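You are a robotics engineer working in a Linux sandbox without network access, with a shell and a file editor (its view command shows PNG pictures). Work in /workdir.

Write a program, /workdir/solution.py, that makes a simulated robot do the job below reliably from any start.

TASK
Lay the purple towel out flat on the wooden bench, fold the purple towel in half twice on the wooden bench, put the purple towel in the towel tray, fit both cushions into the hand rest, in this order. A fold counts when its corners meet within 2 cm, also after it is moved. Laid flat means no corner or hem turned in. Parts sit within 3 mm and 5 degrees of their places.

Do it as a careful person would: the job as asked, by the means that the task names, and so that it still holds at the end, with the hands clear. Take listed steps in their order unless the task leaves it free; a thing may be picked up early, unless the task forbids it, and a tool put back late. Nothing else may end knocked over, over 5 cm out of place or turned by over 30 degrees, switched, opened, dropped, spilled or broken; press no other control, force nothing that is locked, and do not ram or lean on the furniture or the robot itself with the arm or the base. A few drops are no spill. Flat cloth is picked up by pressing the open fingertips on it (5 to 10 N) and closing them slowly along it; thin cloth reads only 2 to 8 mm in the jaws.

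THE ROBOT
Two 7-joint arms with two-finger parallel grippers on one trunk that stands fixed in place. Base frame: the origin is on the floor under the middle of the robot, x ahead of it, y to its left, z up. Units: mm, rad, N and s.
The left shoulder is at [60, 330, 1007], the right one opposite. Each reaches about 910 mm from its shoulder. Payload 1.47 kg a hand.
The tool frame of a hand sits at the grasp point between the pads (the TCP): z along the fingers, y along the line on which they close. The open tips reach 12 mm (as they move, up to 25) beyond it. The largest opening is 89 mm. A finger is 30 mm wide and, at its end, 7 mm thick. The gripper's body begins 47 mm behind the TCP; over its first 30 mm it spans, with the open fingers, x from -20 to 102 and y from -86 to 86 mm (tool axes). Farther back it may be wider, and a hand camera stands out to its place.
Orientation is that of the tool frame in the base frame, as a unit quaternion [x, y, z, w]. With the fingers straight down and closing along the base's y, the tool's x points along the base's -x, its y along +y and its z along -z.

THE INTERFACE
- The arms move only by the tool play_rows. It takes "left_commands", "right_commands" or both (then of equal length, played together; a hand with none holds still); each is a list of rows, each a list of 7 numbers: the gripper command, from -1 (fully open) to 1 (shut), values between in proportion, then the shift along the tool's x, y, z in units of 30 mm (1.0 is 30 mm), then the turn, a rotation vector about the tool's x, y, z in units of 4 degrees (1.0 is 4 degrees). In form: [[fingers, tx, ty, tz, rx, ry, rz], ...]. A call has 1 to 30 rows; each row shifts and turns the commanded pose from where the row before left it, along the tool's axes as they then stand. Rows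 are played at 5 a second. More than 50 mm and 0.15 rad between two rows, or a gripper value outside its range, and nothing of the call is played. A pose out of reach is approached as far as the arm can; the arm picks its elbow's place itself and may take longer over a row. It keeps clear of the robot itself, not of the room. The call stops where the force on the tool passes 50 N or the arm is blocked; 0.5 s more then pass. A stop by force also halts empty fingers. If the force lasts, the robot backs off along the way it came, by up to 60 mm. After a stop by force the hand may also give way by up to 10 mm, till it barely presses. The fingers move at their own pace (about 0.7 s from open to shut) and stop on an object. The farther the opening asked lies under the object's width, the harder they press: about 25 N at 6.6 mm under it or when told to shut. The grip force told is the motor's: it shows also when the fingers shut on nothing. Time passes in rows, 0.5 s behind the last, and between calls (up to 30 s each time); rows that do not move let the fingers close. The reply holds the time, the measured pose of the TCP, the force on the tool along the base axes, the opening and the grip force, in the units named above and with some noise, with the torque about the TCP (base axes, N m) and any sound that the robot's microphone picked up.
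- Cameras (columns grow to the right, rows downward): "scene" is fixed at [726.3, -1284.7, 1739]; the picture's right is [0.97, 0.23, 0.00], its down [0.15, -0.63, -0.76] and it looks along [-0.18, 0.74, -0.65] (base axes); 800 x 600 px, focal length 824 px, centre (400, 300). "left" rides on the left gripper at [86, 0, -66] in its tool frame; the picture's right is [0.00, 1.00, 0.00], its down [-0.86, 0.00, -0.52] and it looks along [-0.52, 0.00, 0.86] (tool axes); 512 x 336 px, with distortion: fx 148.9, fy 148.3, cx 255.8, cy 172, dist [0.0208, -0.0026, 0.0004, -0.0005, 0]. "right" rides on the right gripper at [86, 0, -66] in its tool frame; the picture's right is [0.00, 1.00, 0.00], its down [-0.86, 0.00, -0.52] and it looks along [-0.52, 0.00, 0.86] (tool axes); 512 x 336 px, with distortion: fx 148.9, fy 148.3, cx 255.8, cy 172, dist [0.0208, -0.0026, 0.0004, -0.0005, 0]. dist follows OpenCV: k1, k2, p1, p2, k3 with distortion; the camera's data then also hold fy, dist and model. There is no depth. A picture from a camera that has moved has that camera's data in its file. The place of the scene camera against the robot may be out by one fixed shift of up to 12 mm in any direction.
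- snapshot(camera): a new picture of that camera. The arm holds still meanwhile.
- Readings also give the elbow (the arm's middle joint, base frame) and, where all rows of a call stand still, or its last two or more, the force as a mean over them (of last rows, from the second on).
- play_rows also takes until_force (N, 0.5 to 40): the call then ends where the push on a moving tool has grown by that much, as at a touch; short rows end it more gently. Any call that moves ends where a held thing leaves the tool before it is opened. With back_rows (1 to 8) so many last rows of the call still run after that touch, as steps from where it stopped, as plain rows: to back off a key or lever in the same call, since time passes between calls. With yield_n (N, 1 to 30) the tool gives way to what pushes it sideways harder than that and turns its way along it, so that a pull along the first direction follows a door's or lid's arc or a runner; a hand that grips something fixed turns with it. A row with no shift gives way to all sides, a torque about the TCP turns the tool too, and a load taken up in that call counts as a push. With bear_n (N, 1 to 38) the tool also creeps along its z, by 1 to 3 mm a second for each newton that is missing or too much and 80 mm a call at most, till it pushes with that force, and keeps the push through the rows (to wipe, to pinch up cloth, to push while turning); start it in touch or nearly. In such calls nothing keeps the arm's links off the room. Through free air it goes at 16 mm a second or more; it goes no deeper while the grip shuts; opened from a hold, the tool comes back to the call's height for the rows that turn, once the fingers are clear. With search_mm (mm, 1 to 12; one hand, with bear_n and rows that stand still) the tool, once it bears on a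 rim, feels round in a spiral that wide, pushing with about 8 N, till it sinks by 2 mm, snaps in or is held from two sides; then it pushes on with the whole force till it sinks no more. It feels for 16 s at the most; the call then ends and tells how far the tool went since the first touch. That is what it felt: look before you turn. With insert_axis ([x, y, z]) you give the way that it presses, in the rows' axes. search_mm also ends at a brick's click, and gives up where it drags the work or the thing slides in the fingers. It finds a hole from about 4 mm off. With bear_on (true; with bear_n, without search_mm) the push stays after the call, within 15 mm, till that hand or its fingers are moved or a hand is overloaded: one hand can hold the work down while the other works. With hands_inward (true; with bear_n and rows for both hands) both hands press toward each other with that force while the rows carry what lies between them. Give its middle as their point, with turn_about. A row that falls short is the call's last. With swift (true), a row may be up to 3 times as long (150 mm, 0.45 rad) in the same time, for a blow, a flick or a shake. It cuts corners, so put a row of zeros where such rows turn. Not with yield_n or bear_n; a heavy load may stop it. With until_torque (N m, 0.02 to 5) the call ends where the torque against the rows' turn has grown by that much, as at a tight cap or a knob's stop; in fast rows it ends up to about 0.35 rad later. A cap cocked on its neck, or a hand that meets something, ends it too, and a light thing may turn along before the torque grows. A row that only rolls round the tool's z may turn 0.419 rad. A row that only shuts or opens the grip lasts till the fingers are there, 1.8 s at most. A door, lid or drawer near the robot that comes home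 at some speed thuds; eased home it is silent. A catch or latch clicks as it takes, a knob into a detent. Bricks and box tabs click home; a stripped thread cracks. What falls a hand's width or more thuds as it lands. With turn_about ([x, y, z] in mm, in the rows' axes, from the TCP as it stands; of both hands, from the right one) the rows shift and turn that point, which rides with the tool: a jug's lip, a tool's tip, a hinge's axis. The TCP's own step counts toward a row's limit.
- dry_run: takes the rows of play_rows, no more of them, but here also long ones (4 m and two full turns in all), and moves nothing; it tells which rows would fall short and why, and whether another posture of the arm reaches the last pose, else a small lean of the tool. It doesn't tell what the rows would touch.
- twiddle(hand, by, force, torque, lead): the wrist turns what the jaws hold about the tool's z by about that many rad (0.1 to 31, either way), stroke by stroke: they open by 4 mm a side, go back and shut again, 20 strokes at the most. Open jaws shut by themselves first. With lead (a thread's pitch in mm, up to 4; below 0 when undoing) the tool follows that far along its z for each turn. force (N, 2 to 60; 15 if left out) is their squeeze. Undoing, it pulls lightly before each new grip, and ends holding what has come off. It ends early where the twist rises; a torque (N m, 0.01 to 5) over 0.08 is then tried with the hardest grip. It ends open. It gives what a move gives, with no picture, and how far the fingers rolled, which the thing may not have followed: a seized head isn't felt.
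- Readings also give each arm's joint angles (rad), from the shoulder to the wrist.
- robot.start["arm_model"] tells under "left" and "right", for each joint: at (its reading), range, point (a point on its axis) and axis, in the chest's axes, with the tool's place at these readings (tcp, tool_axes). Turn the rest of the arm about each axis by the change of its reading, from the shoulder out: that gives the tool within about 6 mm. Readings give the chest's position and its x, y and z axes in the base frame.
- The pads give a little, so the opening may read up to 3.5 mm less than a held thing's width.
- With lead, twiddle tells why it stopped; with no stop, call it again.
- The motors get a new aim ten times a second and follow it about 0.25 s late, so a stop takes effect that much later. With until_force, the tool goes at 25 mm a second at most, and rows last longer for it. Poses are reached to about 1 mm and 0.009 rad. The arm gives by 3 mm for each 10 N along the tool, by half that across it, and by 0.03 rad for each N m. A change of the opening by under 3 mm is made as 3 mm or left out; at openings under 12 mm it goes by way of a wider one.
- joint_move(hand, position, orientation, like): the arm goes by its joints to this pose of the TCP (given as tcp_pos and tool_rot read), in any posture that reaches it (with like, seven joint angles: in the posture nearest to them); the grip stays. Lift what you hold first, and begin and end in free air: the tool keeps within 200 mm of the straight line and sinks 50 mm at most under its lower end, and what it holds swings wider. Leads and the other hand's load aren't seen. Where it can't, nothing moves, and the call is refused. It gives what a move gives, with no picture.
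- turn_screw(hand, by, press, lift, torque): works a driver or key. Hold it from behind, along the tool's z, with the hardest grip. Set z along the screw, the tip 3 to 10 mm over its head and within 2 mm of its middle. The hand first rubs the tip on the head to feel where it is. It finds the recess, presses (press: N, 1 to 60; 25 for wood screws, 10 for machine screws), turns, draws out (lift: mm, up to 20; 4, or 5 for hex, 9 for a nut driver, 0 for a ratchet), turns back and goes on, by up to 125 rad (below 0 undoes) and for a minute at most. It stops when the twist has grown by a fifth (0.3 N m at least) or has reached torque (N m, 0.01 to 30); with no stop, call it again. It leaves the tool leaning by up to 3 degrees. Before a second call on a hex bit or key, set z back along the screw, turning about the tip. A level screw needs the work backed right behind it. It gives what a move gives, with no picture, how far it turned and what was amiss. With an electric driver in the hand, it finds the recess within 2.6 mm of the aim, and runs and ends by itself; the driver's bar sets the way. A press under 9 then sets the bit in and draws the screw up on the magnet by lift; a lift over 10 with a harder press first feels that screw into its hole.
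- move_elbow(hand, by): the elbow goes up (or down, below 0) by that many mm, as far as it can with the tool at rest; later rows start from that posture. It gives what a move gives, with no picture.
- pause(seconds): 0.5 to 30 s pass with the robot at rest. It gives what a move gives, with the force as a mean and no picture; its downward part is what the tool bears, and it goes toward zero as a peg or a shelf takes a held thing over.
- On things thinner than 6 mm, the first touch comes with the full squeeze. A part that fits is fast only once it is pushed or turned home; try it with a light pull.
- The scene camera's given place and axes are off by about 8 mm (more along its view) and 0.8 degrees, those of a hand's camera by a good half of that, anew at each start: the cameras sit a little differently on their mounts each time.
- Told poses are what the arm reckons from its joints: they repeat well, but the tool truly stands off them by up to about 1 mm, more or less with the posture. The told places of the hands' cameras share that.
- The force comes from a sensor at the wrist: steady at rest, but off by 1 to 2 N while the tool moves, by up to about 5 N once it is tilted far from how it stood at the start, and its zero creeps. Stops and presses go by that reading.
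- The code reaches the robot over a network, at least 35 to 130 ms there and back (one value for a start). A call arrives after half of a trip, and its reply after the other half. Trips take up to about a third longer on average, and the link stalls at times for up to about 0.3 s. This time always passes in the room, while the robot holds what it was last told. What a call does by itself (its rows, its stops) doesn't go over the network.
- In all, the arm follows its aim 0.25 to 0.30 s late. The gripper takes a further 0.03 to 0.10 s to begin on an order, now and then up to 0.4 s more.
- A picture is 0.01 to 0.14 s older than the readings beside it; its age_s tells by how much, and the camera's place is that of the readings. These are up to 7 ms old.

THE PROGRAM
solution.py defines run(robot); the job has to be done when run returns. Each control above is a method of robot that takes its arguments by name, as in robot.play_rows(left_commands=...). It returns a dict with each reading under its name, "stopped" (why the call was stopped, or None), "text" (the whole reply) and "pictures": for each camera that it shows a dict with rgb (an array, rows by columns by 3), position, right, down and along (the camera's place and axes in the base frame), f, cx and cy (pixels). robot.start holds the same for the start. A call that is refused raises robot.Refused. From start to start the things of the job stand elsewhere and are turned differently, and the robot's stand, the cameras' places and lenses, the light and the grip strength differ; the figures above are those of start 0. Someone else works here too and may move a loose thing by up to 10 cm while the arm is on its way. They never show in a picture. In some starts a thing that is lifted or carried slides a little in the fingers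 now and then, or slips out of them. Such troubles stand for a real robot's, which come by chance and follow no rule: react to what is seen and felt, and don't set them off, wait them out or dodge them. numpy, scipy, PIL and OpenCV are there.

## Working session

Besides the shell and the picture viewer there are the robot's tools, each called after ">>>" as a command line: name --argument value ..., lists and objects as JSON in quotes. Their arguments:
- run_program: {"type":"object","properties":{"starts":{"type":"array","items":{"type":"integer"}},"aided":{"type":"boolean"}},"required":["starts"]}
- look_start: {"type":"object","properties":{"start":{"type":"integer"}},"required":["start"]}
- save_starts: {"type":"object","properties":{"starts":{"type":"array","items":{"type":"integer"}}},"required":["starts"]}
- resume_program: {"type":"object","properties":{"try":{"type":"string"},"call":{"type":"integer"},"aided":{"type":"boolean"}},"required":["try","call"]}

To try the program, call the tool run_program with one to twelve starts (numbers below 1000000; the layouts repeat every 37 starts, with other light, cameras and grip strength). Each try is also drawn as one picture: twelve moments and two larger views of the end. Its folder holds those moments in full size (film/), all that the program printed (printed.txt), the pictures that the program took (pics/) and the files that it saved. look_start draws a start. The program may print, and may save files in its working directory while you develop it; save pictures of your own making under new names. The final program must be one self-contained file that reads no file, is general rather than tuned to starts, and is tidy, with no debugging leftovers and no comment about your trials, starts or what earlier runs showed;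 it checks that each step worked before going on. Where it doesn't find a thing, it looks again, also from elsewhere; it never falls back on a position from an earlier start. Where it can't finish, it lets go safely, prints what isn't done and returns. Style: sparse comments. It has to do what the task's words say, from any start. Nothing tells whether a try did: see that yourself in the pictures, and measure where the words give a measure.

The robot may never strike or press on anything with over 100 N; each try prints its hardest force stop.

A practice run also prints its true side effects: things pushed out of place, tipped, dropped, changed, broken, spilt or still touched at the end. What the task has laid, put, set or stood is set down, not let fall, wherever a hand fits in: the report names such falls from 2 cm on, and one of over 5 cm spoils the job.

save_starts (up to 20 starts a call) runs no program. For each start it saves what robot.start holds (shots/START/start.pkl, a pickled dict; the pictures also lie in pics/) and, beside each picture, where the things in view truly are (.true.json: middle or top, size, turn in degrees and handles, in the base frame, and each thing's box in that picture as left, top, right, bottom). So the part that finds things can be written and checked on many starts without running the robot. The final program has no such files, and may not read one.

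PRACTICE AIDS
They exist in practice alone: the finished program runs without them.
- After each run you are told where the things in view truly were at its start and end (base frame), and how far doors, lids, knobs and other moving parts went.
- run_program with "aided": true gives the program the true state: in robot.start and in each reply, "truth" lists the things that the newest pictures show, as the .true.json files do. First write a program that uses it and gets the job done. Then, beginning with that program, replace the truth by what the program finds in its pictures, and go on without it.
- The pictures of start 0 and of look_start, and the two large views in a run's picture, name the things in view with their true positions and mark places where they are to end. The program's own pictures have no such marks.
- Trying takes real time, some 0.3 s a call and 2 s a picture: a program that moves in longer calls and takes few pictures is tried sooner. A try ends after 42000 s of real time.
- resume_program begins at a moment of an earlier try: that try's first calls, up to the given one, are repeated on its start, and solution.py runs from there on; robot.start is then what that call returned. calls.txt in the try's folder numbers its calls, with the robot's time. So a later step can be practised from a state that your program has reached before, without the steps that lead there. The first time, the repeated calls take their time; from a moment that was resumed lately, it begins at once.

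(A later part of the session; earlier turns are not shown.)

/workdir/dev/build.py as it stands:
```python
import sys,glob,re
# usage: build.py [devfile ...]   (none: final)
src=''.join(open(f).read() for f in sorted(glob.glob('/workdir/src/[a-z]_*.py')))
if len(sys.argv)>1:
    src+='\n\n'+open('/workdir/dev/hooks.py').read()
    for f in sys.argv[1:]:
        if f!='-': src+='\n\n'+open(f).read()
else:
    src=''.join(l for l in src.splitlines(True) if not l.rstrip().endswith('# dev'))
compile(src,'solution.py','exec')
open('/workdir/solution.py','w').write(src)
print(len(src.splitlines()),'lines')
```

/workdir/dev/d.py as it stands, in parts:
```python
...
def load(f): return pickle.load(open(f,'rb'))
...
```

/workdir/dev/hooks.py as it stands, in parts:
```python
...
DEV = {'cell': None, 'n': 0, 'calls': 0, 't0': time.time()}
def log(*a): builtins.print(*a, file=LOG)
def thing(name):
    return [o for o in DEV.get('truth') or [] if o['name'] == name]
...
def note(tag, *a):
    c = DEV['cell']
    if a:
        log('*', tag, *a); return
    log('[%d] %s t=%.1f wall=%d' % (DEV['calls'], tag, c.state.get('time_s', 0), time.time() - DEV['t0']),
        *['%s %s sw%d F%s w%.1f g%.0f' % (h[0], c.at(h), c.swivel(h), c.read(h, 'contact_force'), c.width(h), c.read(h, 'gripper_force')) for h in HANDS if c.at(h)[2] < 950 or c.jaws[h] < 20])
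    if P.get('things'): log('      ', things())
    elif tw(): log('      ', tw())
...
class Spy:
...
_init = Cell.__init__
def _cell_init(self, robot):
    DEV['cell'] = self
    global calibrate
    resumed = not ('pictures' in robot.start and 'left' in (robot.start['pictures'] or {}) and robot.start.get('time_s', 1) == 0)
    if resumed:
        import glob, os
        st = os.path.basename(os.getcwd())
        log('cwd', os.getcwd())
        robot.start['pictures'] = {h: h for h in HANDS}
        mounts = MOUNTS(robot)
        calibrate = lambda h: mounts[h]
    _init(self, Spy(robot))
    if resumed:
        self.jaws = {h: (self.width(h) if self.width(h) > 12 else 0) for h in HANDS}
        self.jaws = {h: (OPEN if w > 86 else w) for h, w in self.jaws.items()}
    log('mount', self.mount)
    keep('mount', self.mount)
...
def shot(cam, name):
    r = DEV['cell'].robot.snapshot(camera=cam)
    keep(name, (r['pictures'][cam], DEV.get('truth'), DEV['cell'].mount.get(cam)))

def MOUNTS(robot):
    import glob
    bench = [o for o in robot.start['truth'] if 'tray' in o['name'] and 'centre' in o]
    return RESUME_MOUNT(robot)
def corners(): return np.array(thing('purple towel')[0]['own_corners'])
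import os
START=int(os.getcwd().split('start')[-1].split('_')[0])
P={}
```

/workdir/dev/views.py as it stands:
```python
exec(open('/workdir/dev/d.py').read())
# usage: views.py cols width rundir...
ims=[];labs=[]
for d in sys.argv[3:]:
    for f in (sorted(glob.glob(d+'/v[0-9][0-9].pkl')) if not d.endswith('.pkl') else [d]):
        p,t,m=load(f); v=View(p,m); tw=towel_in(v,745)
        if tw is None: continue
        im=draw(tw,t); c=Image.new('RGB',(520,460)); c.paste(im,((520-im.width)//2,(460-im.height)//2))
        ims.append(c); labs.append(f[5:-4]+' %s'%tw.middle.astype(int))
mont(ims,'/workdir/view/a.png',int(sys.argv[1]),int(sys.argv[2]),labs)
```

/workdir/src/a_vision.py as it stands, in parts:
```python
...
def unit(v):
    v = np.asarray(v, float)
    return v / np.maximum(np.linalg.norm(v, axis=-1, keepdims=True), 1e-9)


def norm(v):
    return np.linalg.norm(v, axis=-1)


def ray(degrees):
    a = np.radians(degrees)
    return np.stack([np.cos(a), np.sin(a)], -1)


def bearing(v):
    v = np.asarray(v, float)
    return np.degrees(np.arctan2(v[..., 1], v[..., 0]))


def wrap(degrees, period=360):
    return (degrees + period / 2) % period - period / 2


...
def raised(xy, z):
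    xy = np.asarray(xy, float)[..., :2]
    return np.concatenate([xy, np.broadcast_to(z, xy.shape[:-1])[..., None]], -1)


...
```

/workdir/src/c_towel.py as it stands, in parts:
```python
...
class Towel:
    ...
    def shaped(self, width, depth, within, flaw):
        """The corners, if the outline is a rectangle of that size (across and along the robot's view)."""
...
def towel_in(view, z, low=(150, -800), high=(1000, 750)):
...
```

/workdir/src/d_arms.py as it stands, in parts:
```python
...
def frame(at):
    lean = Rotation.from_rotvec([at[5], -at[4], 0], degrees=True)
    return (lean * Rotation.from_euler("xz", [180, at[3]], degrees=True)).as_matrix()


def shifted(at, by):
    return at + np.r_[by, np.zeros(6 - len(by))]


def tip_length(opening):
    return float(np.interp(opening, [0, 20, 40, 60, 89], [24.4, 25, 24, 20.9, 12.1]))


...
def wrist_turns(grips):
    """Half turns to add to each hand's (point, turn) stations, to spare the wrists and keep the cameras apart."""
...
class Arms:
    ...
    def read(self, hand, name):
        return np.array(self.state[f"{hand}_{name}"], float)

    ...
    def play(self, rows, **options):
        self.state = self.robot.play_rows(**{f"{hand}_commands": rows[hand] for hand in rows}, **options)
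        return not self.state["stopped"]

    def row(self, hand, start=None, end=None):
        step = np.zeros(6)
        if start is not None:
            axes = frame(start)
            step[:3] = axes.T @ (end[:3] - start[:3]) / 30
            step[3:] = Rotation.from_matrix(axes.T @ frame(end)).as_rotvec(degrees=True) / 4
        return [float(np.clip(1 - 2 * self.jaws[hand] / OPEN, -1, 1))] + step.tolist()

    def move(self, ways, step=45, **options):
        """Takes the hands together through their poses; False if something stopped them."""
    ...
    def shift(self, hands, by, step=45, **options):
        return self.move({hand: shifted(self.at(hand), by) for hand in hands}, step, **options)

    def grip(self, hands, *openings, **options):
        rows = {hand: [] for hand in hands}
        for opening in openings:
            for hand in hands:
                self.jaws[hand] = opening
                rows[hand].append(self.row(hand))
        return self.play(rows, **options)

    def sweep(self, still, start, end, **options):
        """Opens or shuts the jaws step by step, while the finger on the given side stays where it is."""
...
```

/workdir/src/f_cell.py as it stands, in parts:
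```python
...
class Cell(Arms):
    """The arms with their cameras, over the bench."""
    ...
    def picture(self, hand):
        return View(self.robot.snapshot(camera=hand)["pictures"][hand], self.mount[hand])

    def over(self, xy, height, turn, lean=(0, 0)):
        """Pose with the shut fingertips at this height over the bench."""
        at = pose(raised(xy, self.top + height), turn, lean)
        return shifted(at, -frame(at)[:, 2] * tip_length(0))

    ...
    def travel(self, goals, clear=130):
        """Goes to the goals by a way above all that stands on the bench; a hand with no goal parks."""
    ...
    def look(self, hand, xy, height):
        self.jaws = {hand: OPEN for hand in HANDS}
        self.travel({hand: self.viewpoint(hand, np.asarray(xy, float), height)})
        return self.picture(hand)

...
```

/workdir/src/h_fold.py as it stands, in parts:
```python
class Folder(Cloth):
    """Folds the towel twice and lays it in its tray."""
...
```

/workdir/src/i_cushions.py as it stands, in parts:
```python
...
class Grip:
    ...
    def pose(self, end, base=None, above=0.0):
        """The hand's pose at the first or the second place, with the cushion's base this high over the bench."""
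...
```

View /workdir/view/a.png

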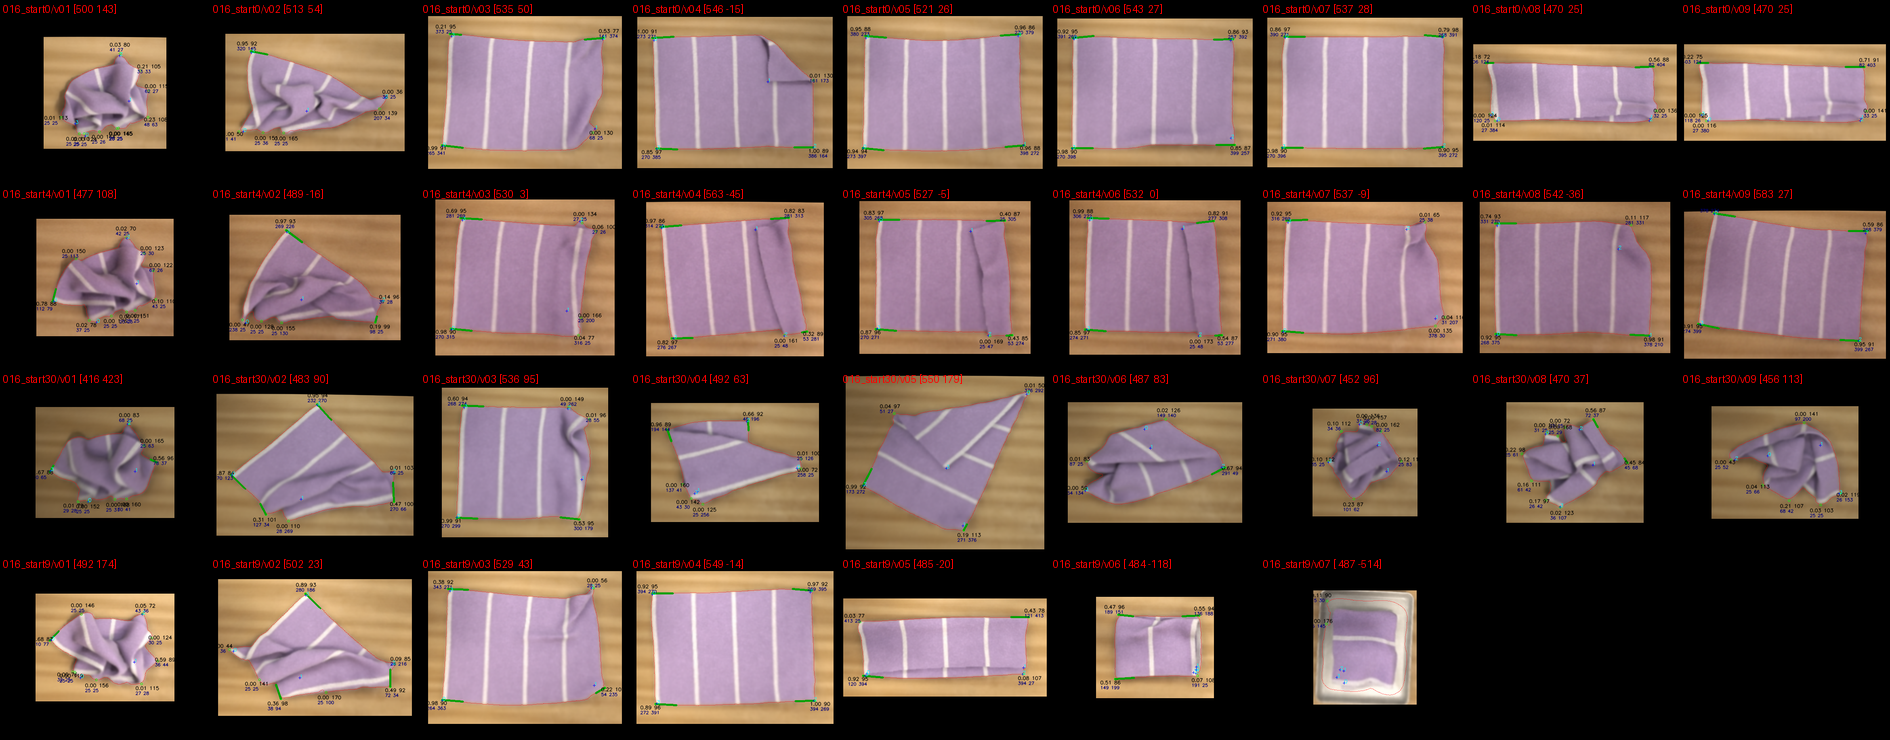

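```bash
cd /workdir && python3 - <<'E'
import re
s=open('dev/hooks.py').read()
a=s.index("    global calibrate"); b=s.index("    _init(self, Spy(robot))")
s=s[:a]+'''    resumed = robot.start.get('time_s', 1) != 0
    if resumed:
        first = pickle.load(open('/workdir/shots/%d/start.pkl' % START, 'rb'))
        robot.start['pictures'] = first['pictures']; robot.start['arm_model'] = first['arm_model']
        if not robot.start.get('truth'): robot.start['truth'] = robot.snapshot(camera='scene').get('truth')
'''+s[b:]
a=s.index("def MOUNTS"); b=s.index("def corners()")
s=s[:a]+s[b:]
s+='''
def crn(tag=''):
    shot('scene', 'tmp'); C = corners().astype(float); D = norm(C[:, None, :2] - C[:, :2])
    log('R', tag, 'spread %.0f rel %s z %s' % (D.max(), (C - C[C[:, 2].argmin()])[:, :2].astype(int).tolist(), (C[:, 2] - 740).astype(int).tolist()), 'at', C.mean(0)[:2])
def snap(cam, name):
    from PIL import Image
    r = DEV['cell'].robot.snapshot(camera=cam); DEV['s'] = DEV.get('s', 0) + 1
    Image.fromarray(r['pictures'][cam]['rgb']).save('s%02d_%s.png' % (DEV['s'], name))
'''
open('dev/hooks.py','w').write(s)
E
sed -n 60,70p runs/016_start9/calls.txt | cut -c1-200; grep -n "v06" -A12 runs/016_start9/log.txt | cut -c1-220; cat dev/mont.py; cat shots/9/pics/*scene*.true.json | head -c 1500
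```

```text
60 133.3 s snapshot
61 135.6 s play_rows
62 137.4 s play_rows
63 138.7 s play_rows
64 140.1 s play_rows
65 140.3 s snapshot
66 143.9 s play_rows
67 146.0 s joint_move
68 147.1 s play_rows
69 148.8 s play_rows
70 151.3 s play_rows
83:[65] look v06 area 0.26 [([414, -213], 0.14), ([556, -216], 0.73), ([559, -26], 0.53), ([408, -19], 0.64)]
84-       T [[426, -215, 764], [433, -215, 749], [417, -214, 746], [419, -208, 769]] open 0.27 top 795
85-* sides [198.6 141.6 197.8 149.7] 7.0 0.97
86-* raise right 8
87-[69] press t=148.8 wall=1117 r [483.8 -44.  776.6   0.5   0.2  -4.7] sw0 F[0.2 0.3 0. ] w66.8 g0
88-       T [[426, -215, 764], [433, -215, 749], [417, -214, 746], [419, -209, 769]] open 0.26 top 795
89-[70] shut t=151.3 wall=1157 r [485.6 -73.4 776.6   0.6   0.6  -4.6] sw0 F[0.1 2.4 8.7] w12.7 g28
90-       T [[427, -216, 763], [434, -215, 749], [417, -214, 745], [420, -208, 768]] open 0.22 top 792
91-[71] hang t=153.8 wall=1199 r [ 483.2 -158.1  963.5    0.9   -0.   -25.1] sw0 F[ 0.3 -0.1 -0.9] w12.0 g27
92-       T [[430, -201, 796], [426, -171, 787], [428, -161, 743], [420, -205, 816]] open 0.10 top 969
93-[73] above t=158.4 wall=1276 r [ 413.9 -511.5  971.3  -93.3  -24.8    1. ] sw3 F[ 0.8  0.2 -1.3] w11.6 g26
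94-       T [[372, -464, 801], [409, -454, 794], [424, -453, 747], [372, -449, 822]] open 0.10 top 977
95-[75] in t=161.8 wall=1335 r [ 534.5 -517.   790.9  -93.1   -5.3    0.2] sw12 F[0.3 0.1 0.1] w11.2 g25
import sys
from PIL import Image, ImageDraw
def mont(files,out,cols,w=None,labels=None):
    ims=[Image.open(f).convert('RGB') if isinstance(f,str) else f for f in files]
    if w: ims=[i.resize((w,int(i.height*w/i.width)),Image.LANCZOS) for i in ims]
    W=max(i.width for i in ims);H=max(i.height for i in ims)
    rows=(len(ims)+cols-1)//cols
    M=Image.new('RGB',(W*cols,H*rows))
    for k,i in enumerate(ims):
        i=i.copy()
        d=ImageDraw.Draw(i); d.text((3,3),labels[k] if labels else (files[k][-30:] if isinstance(files[k],str) else str(k)),fill=(255,0,0))
        M.paste(i,((k%cols)*W,(k//cols)*H))
    M.save(out)
if __name__=='__main__':
    mont(sys.argv[4:],sys.argv[1],int(sys.argv[2]),int(sys.argv[3]) or None)
{"time_s": 0.0, "things": [{"name": "purple towel", "centre": [481.0, 165.0, 761.0], "corners": [[428.0, 255.0, 743.0], [413.0, 99.0, 761.0], [576.0, 89.0, 743.0], [536.0, 292.0, 743.0]], "top_z": 806.0, "own_corners": [[418.0, 242.0, 743.0], [457.0, 109.0, 743.0], [576.0, 89.0, 743.0], [512.0, 314.0, 744.0]], "lies_open": 0.29, "box": [399, 154, 496, 218]}, {"name": "wooden bench", "top": [730.0, -145.0, 740.0], "size": [1350.0, 800.0], "yaw": 90.0}, {"name": "mani tray", "top": [487.0, -515.0, 744.0], "size": [208.0, 258.0], "yaw": -93.0}, {"name": "hand rest", "centre": [835.0, -424.0, 769.0], "size": [188.0, 84.0, 58.0], "yaw": -178.0, "tilt": 0, "foot_top_z": [740.0, 798.0], "box": [466, 396, 608, 493]}, {"name": "cushion", "centre": [689.0, -468.0, 756.0], "size": [81.0, 53.0, 33.0], "yaw": -87.0, "tilt": 0, "foot_top_z": [740.0, 773.0],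 "box": [402, 412, 452, 472]}, {"name": "cushion", "centre": [698.0, -580.0, 756.0], "size": [81.0, 53.0, 33.0], "yaw": 22.0, "tilt": 0, "foot_top_z": [740.0, 773.0], "box": [374, 482, 435, 526]}, {"name": "towel tray", "centre": [487.0, -515.0, 751.0], "size": [220.0, 270.0, 22.0], "yaw": -93.0, "tilt": 0, "foot_top_z": [740.0, 762.0], "box": [174, 348, 399, 512]}]}
```

```bash
cd /workdir && cat > dev/e8.py <<'E'
def trace(cell, hand, stations, openings, **options):
    rows, last = [], cell.at(hand)
    for at, opening in zip(stations, openings):
        cell.jaws[hand] = opening
        rows.append(cell.row(hand, last, at)); last = at
    return cell.play({hand: rows}, **options)

def scoop_pose(cell, pivot, u, w, turn, inner, floor, most):
    lean = min(np.arcsin((inner - floor) / (w + 7)), np.radians(most))
    centre = raised(pivot - u * w / 2 * np.cos(lean), cell.top + floor + (7 + w / 2) * np.sin(lean))
    at = pose(centre, turn, u * np.degrees(lean))
    return shifted(at, -frame(at)[:, 2] * tip_length(w))

def run(robot):
    P.update(depth=60, inner=19, floor=-0.5, most=35, end=26, drag=25, side='free', lean=25)
    cell = Cell(robot)
    tray = thing('towel tray')[0]; tmid = np.array(tray['centre'][:2], float); tturn = tray['yaw'] + 90
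    cloth = Folder(cell); cloth.middle = np.array([485., -118])
    crn('before')
    towel = towel_in(cell.picture('left'), cell.top + 20)
    cs = towel.shaped(205, 145, (14, 12), 12); middle = cs.mean(0)
    end = cs[[1, 2]].mean(0) if P['side'] == 'free' else cs[[0, 3]].mean(0)
    u = unit(middle - end); depth = P['depth']; pivot = end + u * depth
    back = ray(wrap(tturn, 180) + 180); swing = wrap(bearing(back) - bearing(u)); turn = bearing(u) + 90
    turn += wrist_turns({"right": [(pivot, turn), (tmid, turn + swing)]})["right"]
    ws = np.arange(depth + 18, P['end'] - 1, -4.0)
    way = [scoop_pose(cell, pivot, u, w, turn, P['inner'], P['floor'], P['most']) for w in ws]
    cell.jaws['right'] = ws[0]
    cell.travel({'right': shifted(way[0], [0, 0, 25])})
    cell.move({'right': way[0]}, 8); note('down'); snap('right', 'down')
    for part in np.array_split(np.arange(1, len(ws)), 3):
        trace(cell, 'right', [way[k] for k in part], ws[part]); note('scoop'); snap('right', 'scoop')
    cell.grip(['right'], 0); note('shut'); snap('right', 'shut')
    spot = pivot - u * 10; length = 2 * norm(middle - end) - depth + 10
    cell.move({"right": [cell.over(spot + u * length * k, length * z + 15, turn, u * lean)
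                         for k, z, lean in ((0.15, 0.4, P['most']), (0.55, 0.9, 25), (0.65, 1.3, 20))]}, 30)
    note('hang'); snap('right', 'hang'); snap('scene', 'hang')
    goal = tmid - back * (norm(middle - spot) - 10)
    way = [cell.over(goal + back * (length * k + d), length * z + 8, turn + swing, back * lean)
           for k, d, z, lean in ((0.8, P['drag'], 1.35, 15), (0.8, P['drag'], 0.95, 20), (0.25, P['drag'], 0.35, P['lean']), (0, 0, 0, P['lean']))]
    cell.move({"right": way[:1]}, 30); note('above'); snap('scene', 'above')
    cell.move({"right": way[1:]}, 20); note('in'); snap('right', 'in'); snap('scene', 'in')
    cell.sweep({'right': back}, 24, depth + 12); note('open'); snap('right', 'open')
    cell.shift(['right'], [0, 0, 70], 20); snap('right', 'up')
    cell.look('right', tmid, 260); snap('right', 'look')
    crn('after')
E
python3 dev/build.py dev/e8.py
```

```text
1299 lines
```

>>> resume_program --try "016_start9" --call 64 --aided true

```text
start 9: the program ran to its end; ended at 179 s after 32 calls; force stops 0; side effects: none; picture: runs/019_start9/film.png
truly, at the start (base frame, mm): purple towel middle [481.0, 165.0, 761.0], its own corners [[418.0, 242.0, 743.0], [457.0, 109.0, 743.0], [576.0, 89.0, 743.0], [512.0, 314.0, 744.0]], 29% lying open; wooden bench top [730.0, -145.0, 740.0], turned 90.0 degrees; mani tray top [487.0, -515.0, 744.0], turned -93.0 degrees; hand rest middle [835.0, -424.0, 769.0], turned -178.0 degrees; cushion middle [689.0, -468.0, 756.0], turned -87.0 degrees; cushion middle [698.0, -580.0, 756.0], turned 22.0 degrees; towel tray middle [487.0, -515.0, 751.0], turned -93.0 degrees
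truly, at the end (base frame, mm): purple towel middle [486.0, -514.0, 761.0], its own corners [[575.0, -573.0, 767.0], [570.0, -567.0, 760.0], [571.0, -571.0, 747.0], [562.0, -586.0, 778.0]], 25% lying open; wooden bench top [730.0, -145.0, 740.0], turned 90.0 degrees; mani tray top [488.0, -516.0, 744.0], turned -93.0 degrees; hand rest middle [835.0, -424.0, 769.0], turned -178.0 degrees; cushion middle [689.0, -468.0, 756.0], turned -87.0 degrees; cushion middle [698.0, -580.0, 756.0], turned 22.0 degrees; towel tray middle [488.0, -516.0, 751.0], turned -93.0 degrees
```

```bash
cd /workdir && cut -c1-230 runs/019_start9/log.txt; python3 dev/mont.py view/a.png 4 480 runs/019_start9/s[0-9]*.png
```

```text
mount {'left': array([-0.6, -1.2, -4.2, -0.8, -0. , -0.5]), 'right': array([  4.3, -10.3,  -5.7,  -0. ,   0. ,   0.1])}
R before spread 16 rel [[9, -1], [16, -1], [0, 0], [2, 6]] z [24, 9, 6, 29] at [ 423.8 -213. ]
* sides [200.4 143.5 199.4 151.3] 7.3 0.99
[5] down t=146.8 wall=1422 r [ 483.8 -201.8  766.1    0.8   -0.2   13.3] sw1 F[-0.7  0.1  2.9] w78.0 g1
       T [[426, -215, 764], [433, -215, 750], [417, -214, 746], [419, -209, 769]] open 0.27 top 795
[7] scoop t=148.8 wall=1454 r [ 484.4 -195.   771.     0.6   -0.1   17. ] sw1 F[-0.5 -2.9  4.5] w58.8 g2
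       T [[428, -217, 763], [435, -216, 749], [419, -215, 746], [421, -210, 768]] open 0.26 top 792
[9] scoop t=150.6 wall=1488 r [ 484.  -188.9  772.6    0.8   -0.3   23.8] sw2 F[-0.8 -2.8  4.7] w40.0 g1
       T [[430, -216, 770], [441, -213, 752], [422, -216, 744], [421, -206, 776]] open 0.26 top 790
[11] scoop t=152.3 wall=1527 r [ 483.3 -184.6  771.     0.7   -0.7   35.3] sw3 F[-0.7 -2.9  5.7] w24.4 g2
       T [[433, -213, 770], [444, -206, 753], [431, -211, 743], [421, -197, 787]] open 0.25 top 791
[13] shut t=153.9 wall=1568 r [ 483.3 -183.6  771.3    0.8   -0.7   35.5] sw3 F[ 0.6 -1.   4. ] w14.8 g29
       T [[433, -207, 785], [446, -204, 752], [438, -208, 743], [424, -192, 794]] open 0.24 top 796
[15] hang t=156.8 wall=1631 r [482.8 -80.4 970.3   0.8  -0.7  19.7] sw0 F[ 0.5 -0.2 -0.9] w14.0 g25
       T [[431, -94, 992], [443, -103, 954], [434, -109, 945], [421, -68, 996]] open 0.09 top 996
[18] above t=161.2 wall=1720 r [ 387.6 -510.   974.3   86.9  -14.8    0.7] sw0 F[ 0.2  0.2 -0.7] w13.6 g24
       T [[395, -562, 997], [406, -554, 957], [414, -566, 957], [369, -576, 995]] open 0.09 top 997
[20] in t=165.7 wall=1807 r [ 539.6 -518.1  779.    86.9  -25.5    1. ] sw0 F[-4.8 -0.3 17.8] w14.4 g27
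       T [[558, -570, 793], [552, -563, 760], [556, -574, 752], [543, -582, 796]] open 0.23 top 800
[23] open t=168.4 wall=1872 r [ 561.2 -518.6  763.7   86.7  -25.     1.1] sw0 F[-1.5 -1.1  7.1] w74.3 g2
       T [[561, -568, 796], [561, -565, 779], [559, -574, 760], [545, -577, 804]] open 0.24 top 805
* raise left 6
R after spread 21 rel [[4, -2], [-1, 4], [0, 0], [-9, -15]] z [27, 20, 7, 38] at [ 569.5 -574.2]
```

View /workdir/view/a.png

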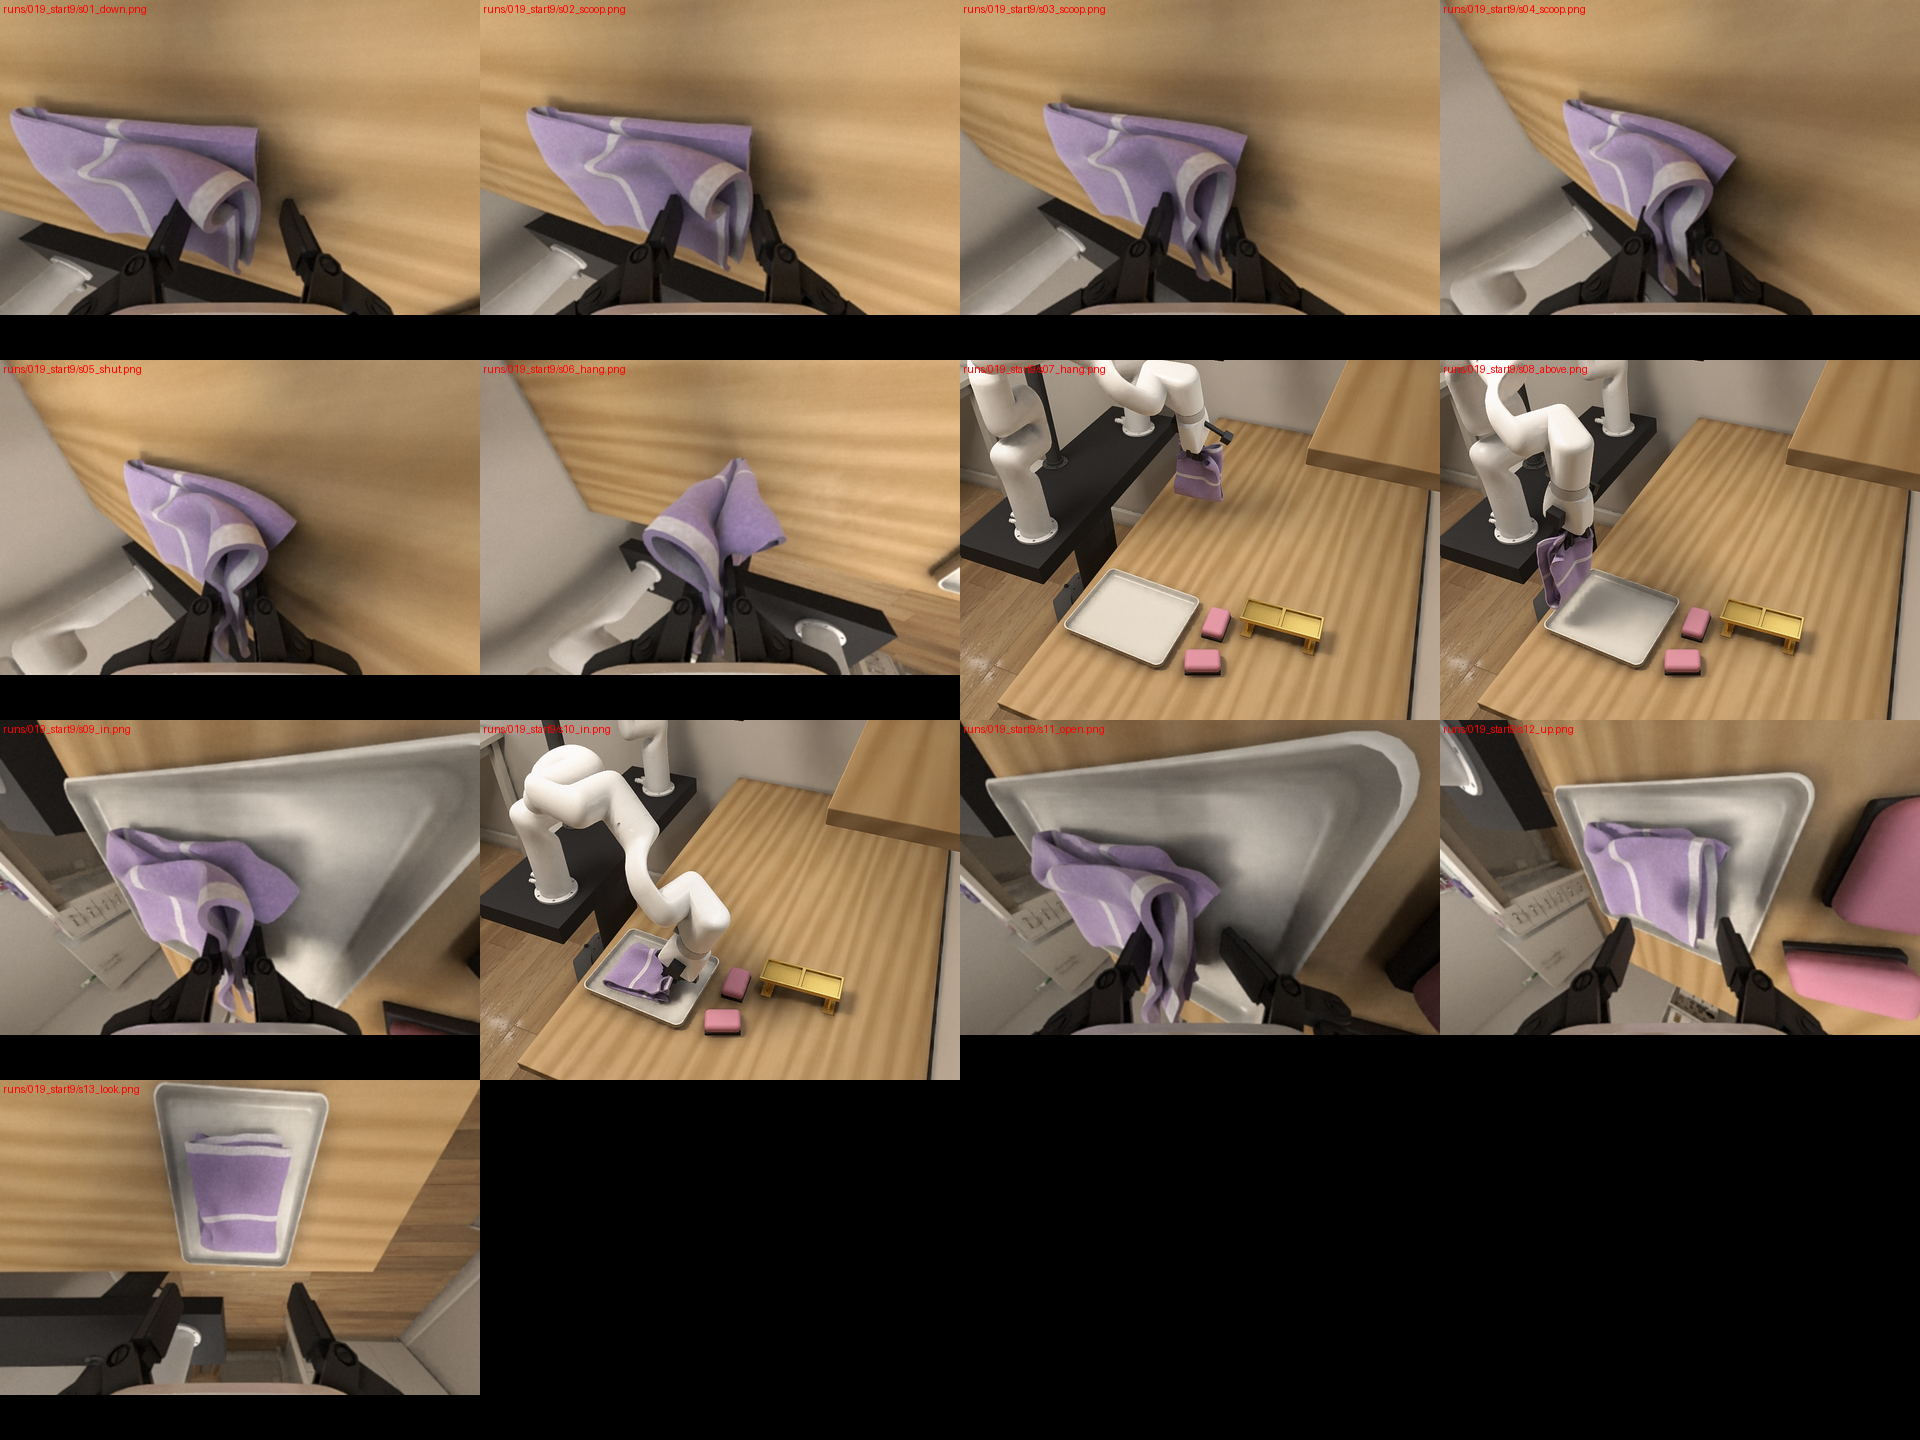

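```bash
cd /workdir && for r in 016_start0 016_start9 014_start3 014_start0 014_start30 014_start4; do echo "== $r"; grep -n " mid t=" runs/$r/log.txt | cut -d: -f1 | while read n; do sed -n "$((n-7)),$((n+9))p" runs/$r/log.txt | grep -v "^\* \(raise\|sides\)" | sed -e 's/ sw[0-9]* F\[[^]]*\]//g' -e 's/t=[0-9.]* wall=[0-9]*//' -e 's/  */ /g' -e 's/open .*//' | cut -c1-170 | awk '/^ T/{print p " " $0; p=""; next} {if(p)print p; p=$0} END{print p}'; done; done | grep -v "press" | cut -c1-250
```

```text
== 016_start0
[78] look v07 area 0.99 [([401, -169], 0.9), ([676, -170], 0.79), ([676, 222], 0.86), ([400, 228], 0.98)]  T [[674, 221, 747], [675, -168, 747], [402, -169, 743], [400, 228, 743]] 
[82] shut l [645.2 206.8 767.8 89.4 0.6 -0.4] w4.8 g25 r [ 646.6 -153.6 768.5 -90.5 0.2 0.4] w4.4 g25  T [[647, 222, 746], [648, -157, 756], [403, -169, 743], [405, 229, 743]] 
[83] mid l [538.6 209.7 848.3 88.7 -0.3 0.3] w4.8 g25 r [ 540. -153.3 848.6 -90.6 -0.1 -0.1] w4.4 g25  T [[540, 224, 827], [541, -158, 836], [403, -169, 743], [405, 229, 743]] 
* mate left [400.6 229.4] [403.6 228.8]
* mate right [ 400.6 -170.3] [ 400.8 -171.9]
[86] down l [445.1 201.6 781.9 89. 0.2 -0.3] w4.8 g25 r [ 440.9 -161.4 779.3 -90.5 -0.2 0. ] w4.4 g25  T [[446, 216, 761], [442, -165, 767], [403, -169, 743], [405, 229, 743]] 
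[88] released l [420.8 203.5 846.6 89.4 -0.2 0. ] w49.6 g0 r [ 417.6 -161.7 847.7 -90.6 0.1 -0.2] w50.3 g0  T [[401, 210, 752], [407, -169, 748], [401, -167, 743], [415, 226, 743]] 
[92] look v08 area 0.49 [([426, -180], 0.0), ([534, -174], 0.51), ([541, 228], 0.11), ([419, 224], 0.0), ([402, 211], 0.01)]
== 016_start9
[40] look v04 area 0.99 [([417, -215], 1.0), ([691, -209], 0.97), ([683, 186], 0.92), ([408, 178], 0.89)]  T [[681, 186, 745], [687, -205, 751], [417, -214, 746], [410, 175, 750]] 
[44] shut l [653.2 169.4 770.7 92.4 0.5 0.2] w6.4 g16 r [ 661.9 -189.6 770.7 -88.2 1.1 -0.1] w5.2 g18  T [[652, 183, 764], [662, -200, 763], [420, -216, 746], [414, 176, 750]] 
[45] mid l [546.3 167.1 847.4 91.5 -0.5 -0.2] w4.1 g10 r [ 555.2 -194.9 846.1 -88.5 -1.1 -0. ] w3.2 g28  T [[546, 180, 841], [556, -205, 839], [420, -216, 746], [414, 176, 750]] 
* mate left [408. 179.1] [408. 178.]
* mate right [ 418. -216.1] [ 418.4 -215.2]
[48] down l [449. 156.7 778.7 92.1 0.2 0. ] w4.1 g10 r [ 459. -205.8 778.8 -88.1 0.3 -0.3] w3.2 g28  T [[448, 170, 773], [460, -216, 772], [419, -214, 747], [415, 173, 751]] 
[50] released l [426.1 156.2 847.6 92.1 0.1 0.1] w49.6 g0 r [ 435.6 -206.5 847.4 -88.1 0.4 -0.2] w49.6 g0  T [[420, 171, 752], [435, -217, 751], [419, -215, 746], [415, 175, 749]] 
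[54] look v05 area 0.52 [([420, -213], 0.05), ([434, -222], 0.0), ([560, -227], 0.26), ([547, 185], 0.02), ([416, 175], 0.92)]
[54] look v05 area 0.52 [([420, -213], 0.05), ([434, -222], 0.0), ([560, -227], 0.26), ([547, 185], 0.02), ([416, 175], 0.92)]  T [[420, 171, 752], [435, -217, 751], [419, -215, 746], [415, 175, 749]] 
[58] shut l [449.8 134. 771.9 1. 0.6 -2.6] w11.6 g26  T [[429, 137, 772], [434, -215, 750], [417, -214, 746], [431, 141, 762]] 
[59] mid l [445.2 -16.5 893.2 0.7 -0.5 0.3] w9.2 g20  T [[425, -14, 895], [434, -215, 750], [417, -214, 746], [426, -10, 884]] 
* mate left [ 421.4 -219.5] [ 421.5 -222.4]
[61] down l [ 450.3 -168.1 791.6 0.8 -0. 0.3] w9.2 g19  T [[430, -165, 793], [433, -214, 750], [417, -213, 746], [431, -161, 782]] 
[63] released l [ 449.9 -194.5 860.3 1. -0.1 0.3] w59.6 g0  T [[426, -215, 764], [433, -215, 749], [417, -214, 746], [419, -208, 769]] 
[65] look v06 area 0.26 [([414, -213], 0.14), ([556, -216], 0.73), ([559, -26], 0.53), ([408, -19], 0.64)]  T [[426, -215, 764], [433, -215, 749], [417, -214, 746], [419, -208, 769]] 

== 014_start3
FLAT [ 407.4 253.7 394.8 -145.7 675. -147.9 680.1 249.6]
[41] shut l [647.2 233. 767.8 89.4 0.2 -0. ] w4.4 g21 r [ 644. -129. 768.2 -90.5 0.4 -0.1] w3.2 g21  T [[648, 231, 757], [644, -134, 766], [403, -148, 744], [408, 246, 751]] 
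[42] mid l [544.7 232.1 849.1 89.4 -0.1 -0.1] w4.4 g21 r [ 536.5 -128.9 847.7 -90.5 -0.2 -0.2] w2.7 g21  T [[546, 230, 838], [536, -135, 845], [403, -148, 744], [408, 246, 751]] 
[45] down l [446.9 235.2 778.6 88.9 -0.1 -0.1] w4.4 g21 r [ 434.6 -126.6 779.7 -90.5 -0.1 -0.1] w2.7 g21  T [[448, 233, 767], [434, -132, 777], [403, -149, 743], [412, 246, 751]] 
[47] released l [424. 235. 848.8 89. -0.1 -0.1] w50.3 g0 r [ 411.5 -127.2 848.5 -90.6 -0.2 0.4] w49.6 g0  T [[407, 243, 755], [399, -137, 752], [402, -147, 743], [409, 245, 748]] 
[50] look v05 area 0.51 [([401, -146], 0.05), ([422, -157], 0.0), ([533, -159], 0.78), ([546, 257], 0.45), ([406, 251], 0.87)]  T [[407, 243, 755], [399, -137, 752], [402, -147, 743], [409, 245, 748]] 
strip [ 408. 251.4 400.9 -144.4 531.3 -156.2 544.1 252.8]
== 014_start0
== 014_start30
== 014_start4
FLAT [ 412. 249.7 400.5 -148.4 680. -154.5 685.5 244.5]
[40] shut l [653. 227. 768.1 88.7 0.4 0.4] w4.0 g28 r [ 649.7 -134.8 768.6 -91.3 0.7 0.3] w4.4 g8  T [[654, 234, 756], [650, -147, 755], [405, -149, 744], [414, 243, 751]] 
[41] mid l [549.6 230.2 849.3 88.9 -0.4 -0.2] w4.0 g28 r [ 541.8 -134.3 847.6 -91.3 -0.2 -0.1] w3.6 g6  T [[550, 237, 837], [542, -147, 834], [405, -149, 744], [413, 243, 751]] 
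[44] down l [452.4 230.9 779.2 89. -0.2 0.1] w4.0 g28 r [ 440.9 -131.5 779.5 -91.3 -0.2 -0.1] w3.6 g7  T [[453, 238, 767], [440, -144, 766], [401, -143, 743], [415, 242, 752]] 
[46] released l [429.5 231.4 848.4 89. 0. 0. ] w50.4 g0 r [ 417.4 -131.1 849.8 -91.4 -0.2 0. ] w50.0 g0  T [[411, 240, 754], [408, -147, 750], [400, -145, 744], [412, 242, 748]] 
[49] look v05 area 0.51 [([403, -153], 0.26), ([537, -164], 0.32), ([550, 251], 0.65), ([410, 246], 0.98)]  T [[411, 240, 754], [408, -147, 750], [400, -145, 744], [412, 242, 748]] 
strip [ 412. 245.8 407.8 -149.5 535.4 -158.5 549. 247.7]
```

```bash
cd /workdir && python3 dev/views.py 4 470 runs/016_start0/v01.pkl runs/016_start4/v01.pkl runs/016_start30/v01.pkl runs/016_start9/v01.pkl runs/016_start0/v02.pkl runs/016_start4/v02.pkl runs/016_start30/v02.pkl runs/016_start9/v02.pkl; for s in 0 4 30 9; do grep -m1 -A7 "look v01" runs/016_start$s/log.txt | grep -v "^\* \(raise\|sides\)\|look" | sed -e 's/ sw[0-9]* F\[[^]]*\]//g' -e 's/t=[0-9.]* wall=[0-9]*//' -e 's/  */ /g' -e 's/open .*//' | cut -c1-150; grep -m1 -A1 " dragged" runs/016_start$s/log.txt | sed -e 's/  */ /g' | cut -c1-150; done
```

```text
 T [[407, 194, 743], [494, 86, 743], [607, 109, 743], [438, 219, 755]] 
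* drag left [596.9 107.5] [ 485. -157.5] 2 -95 False True
[6] press l [597.3 106.7 763. 2.3 0.3 -0.1] w49.1 g1
 T [[407, 194, 743], [494, 86, 743], [607, 108, 743], [438, 219, 755]] 
[7] shut l [598. 106.9 764.9 2.4 0.3 0. ] w6.8 g5
 T [[407, 194, 743], [494, 86, 743], [608, 108, 761], [444, 217, 758]] 
[8] dragged t=22.9 wall=182 l [ 483.6 -157.4 771.3 -92.9 -0. -0.2] sw23 F[ 0.4 0.1 -0.4] w4.1 g25
 T [[427, 193, 753], [479, 36, 743], [483, -168, 767], [624, 173, 743]] open 0.39 top 799
 T [[378, 136, 743], [474, 37, 743], [587, 61, 743], [430, 242, 744]] 
* drag left [574. 62.8] [ 485. -182.5] 3 -91 False True
[7] press l [574.5 63.5 765.2 3.2 0.3 0. ] w49.2 g1
 T [[378, 136, 743], [474, 37, 743], [588, 61, 743], [430, 242, 744]] 
[8] shut l [576.2 64.1 767.2 3.1 0.2 0. ] w8.0 g10
 T [[378, 136, 743], [474, 37, 743], [594, 64, 756], [435, 243, 746]] 
[9] dragged t=24.7 wall=187 l [ 482.1 -182.4 769.1 -88.5 -0.2 0.1] sw23 F[ 0. -0.1 0.3] w7.2 g8
 T [[402, 132, 763], [460, -5, 743], [481, -198, 758], [628, 31, 744]] open 0.39 top 791
 T [[328, 467, 743], [403, 351, 743], [521, 369, 745], [405, 560, 744]] 
* drag left [505.7 368. ] [485. -82.5] -3 -79 False True
[6] press l [506.2 369. 765.4 -3.3 -0.1 0.5] w49.6 g1
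 T [[328, 467, 743], [403, 351, 743], [522, 371, 743], [405, 560, 744]] 
[7] shut l [507.9 369.3 767.9 -3.3 0.2 0.7] w8.8 g7
 T [[328, 467, 743], [403, 351, 743], [525, 371, 754], [407, 560, 745]] 
[8] dragged t=23.5 wall=196 l [481.3 -83.7 774. -82.3 -0.1 -0.5] sw16 F[-0.1 0.1 0. ] w8.0 g6
 T [[474, 295, 743], [414, 124, 743], [486, -100, 760], [648, 84, 744]] open 0.55 top 788
 T [[418, 242, 743], [457, 109, 743], [576, 89, 743], [512, 314, 744]] 
* drag left [562.7 94.6] [ 485. -157.5] -22 -70 False True
[6] press l [562.7 95.5 766.3 -21.4 0.1 0.3] w49.1 g0
 T [[418, 242, 743], [457, 109, 743], [577, 88, 743], [512, 314, 744]] 
[7] shut l [563. 94.8 768.1 -21.8 0.1 0.3] w8.4 g13
 T [[418, 242, 743], [457, 109, 743], [581, 88, 755], [513, 314, 745]] 
[8] dragged t=23.5 wall=192 l [ 483.7 -156.8 770.7 -91.5 -0.1 -0.1] sw20 F[-0.1 0. 0.1] w7.6 g11
 T [[513, 219, 767], [446, 55, 743], [483, -175, 756], [651, 40, 744]] open 0.46 top 787
```

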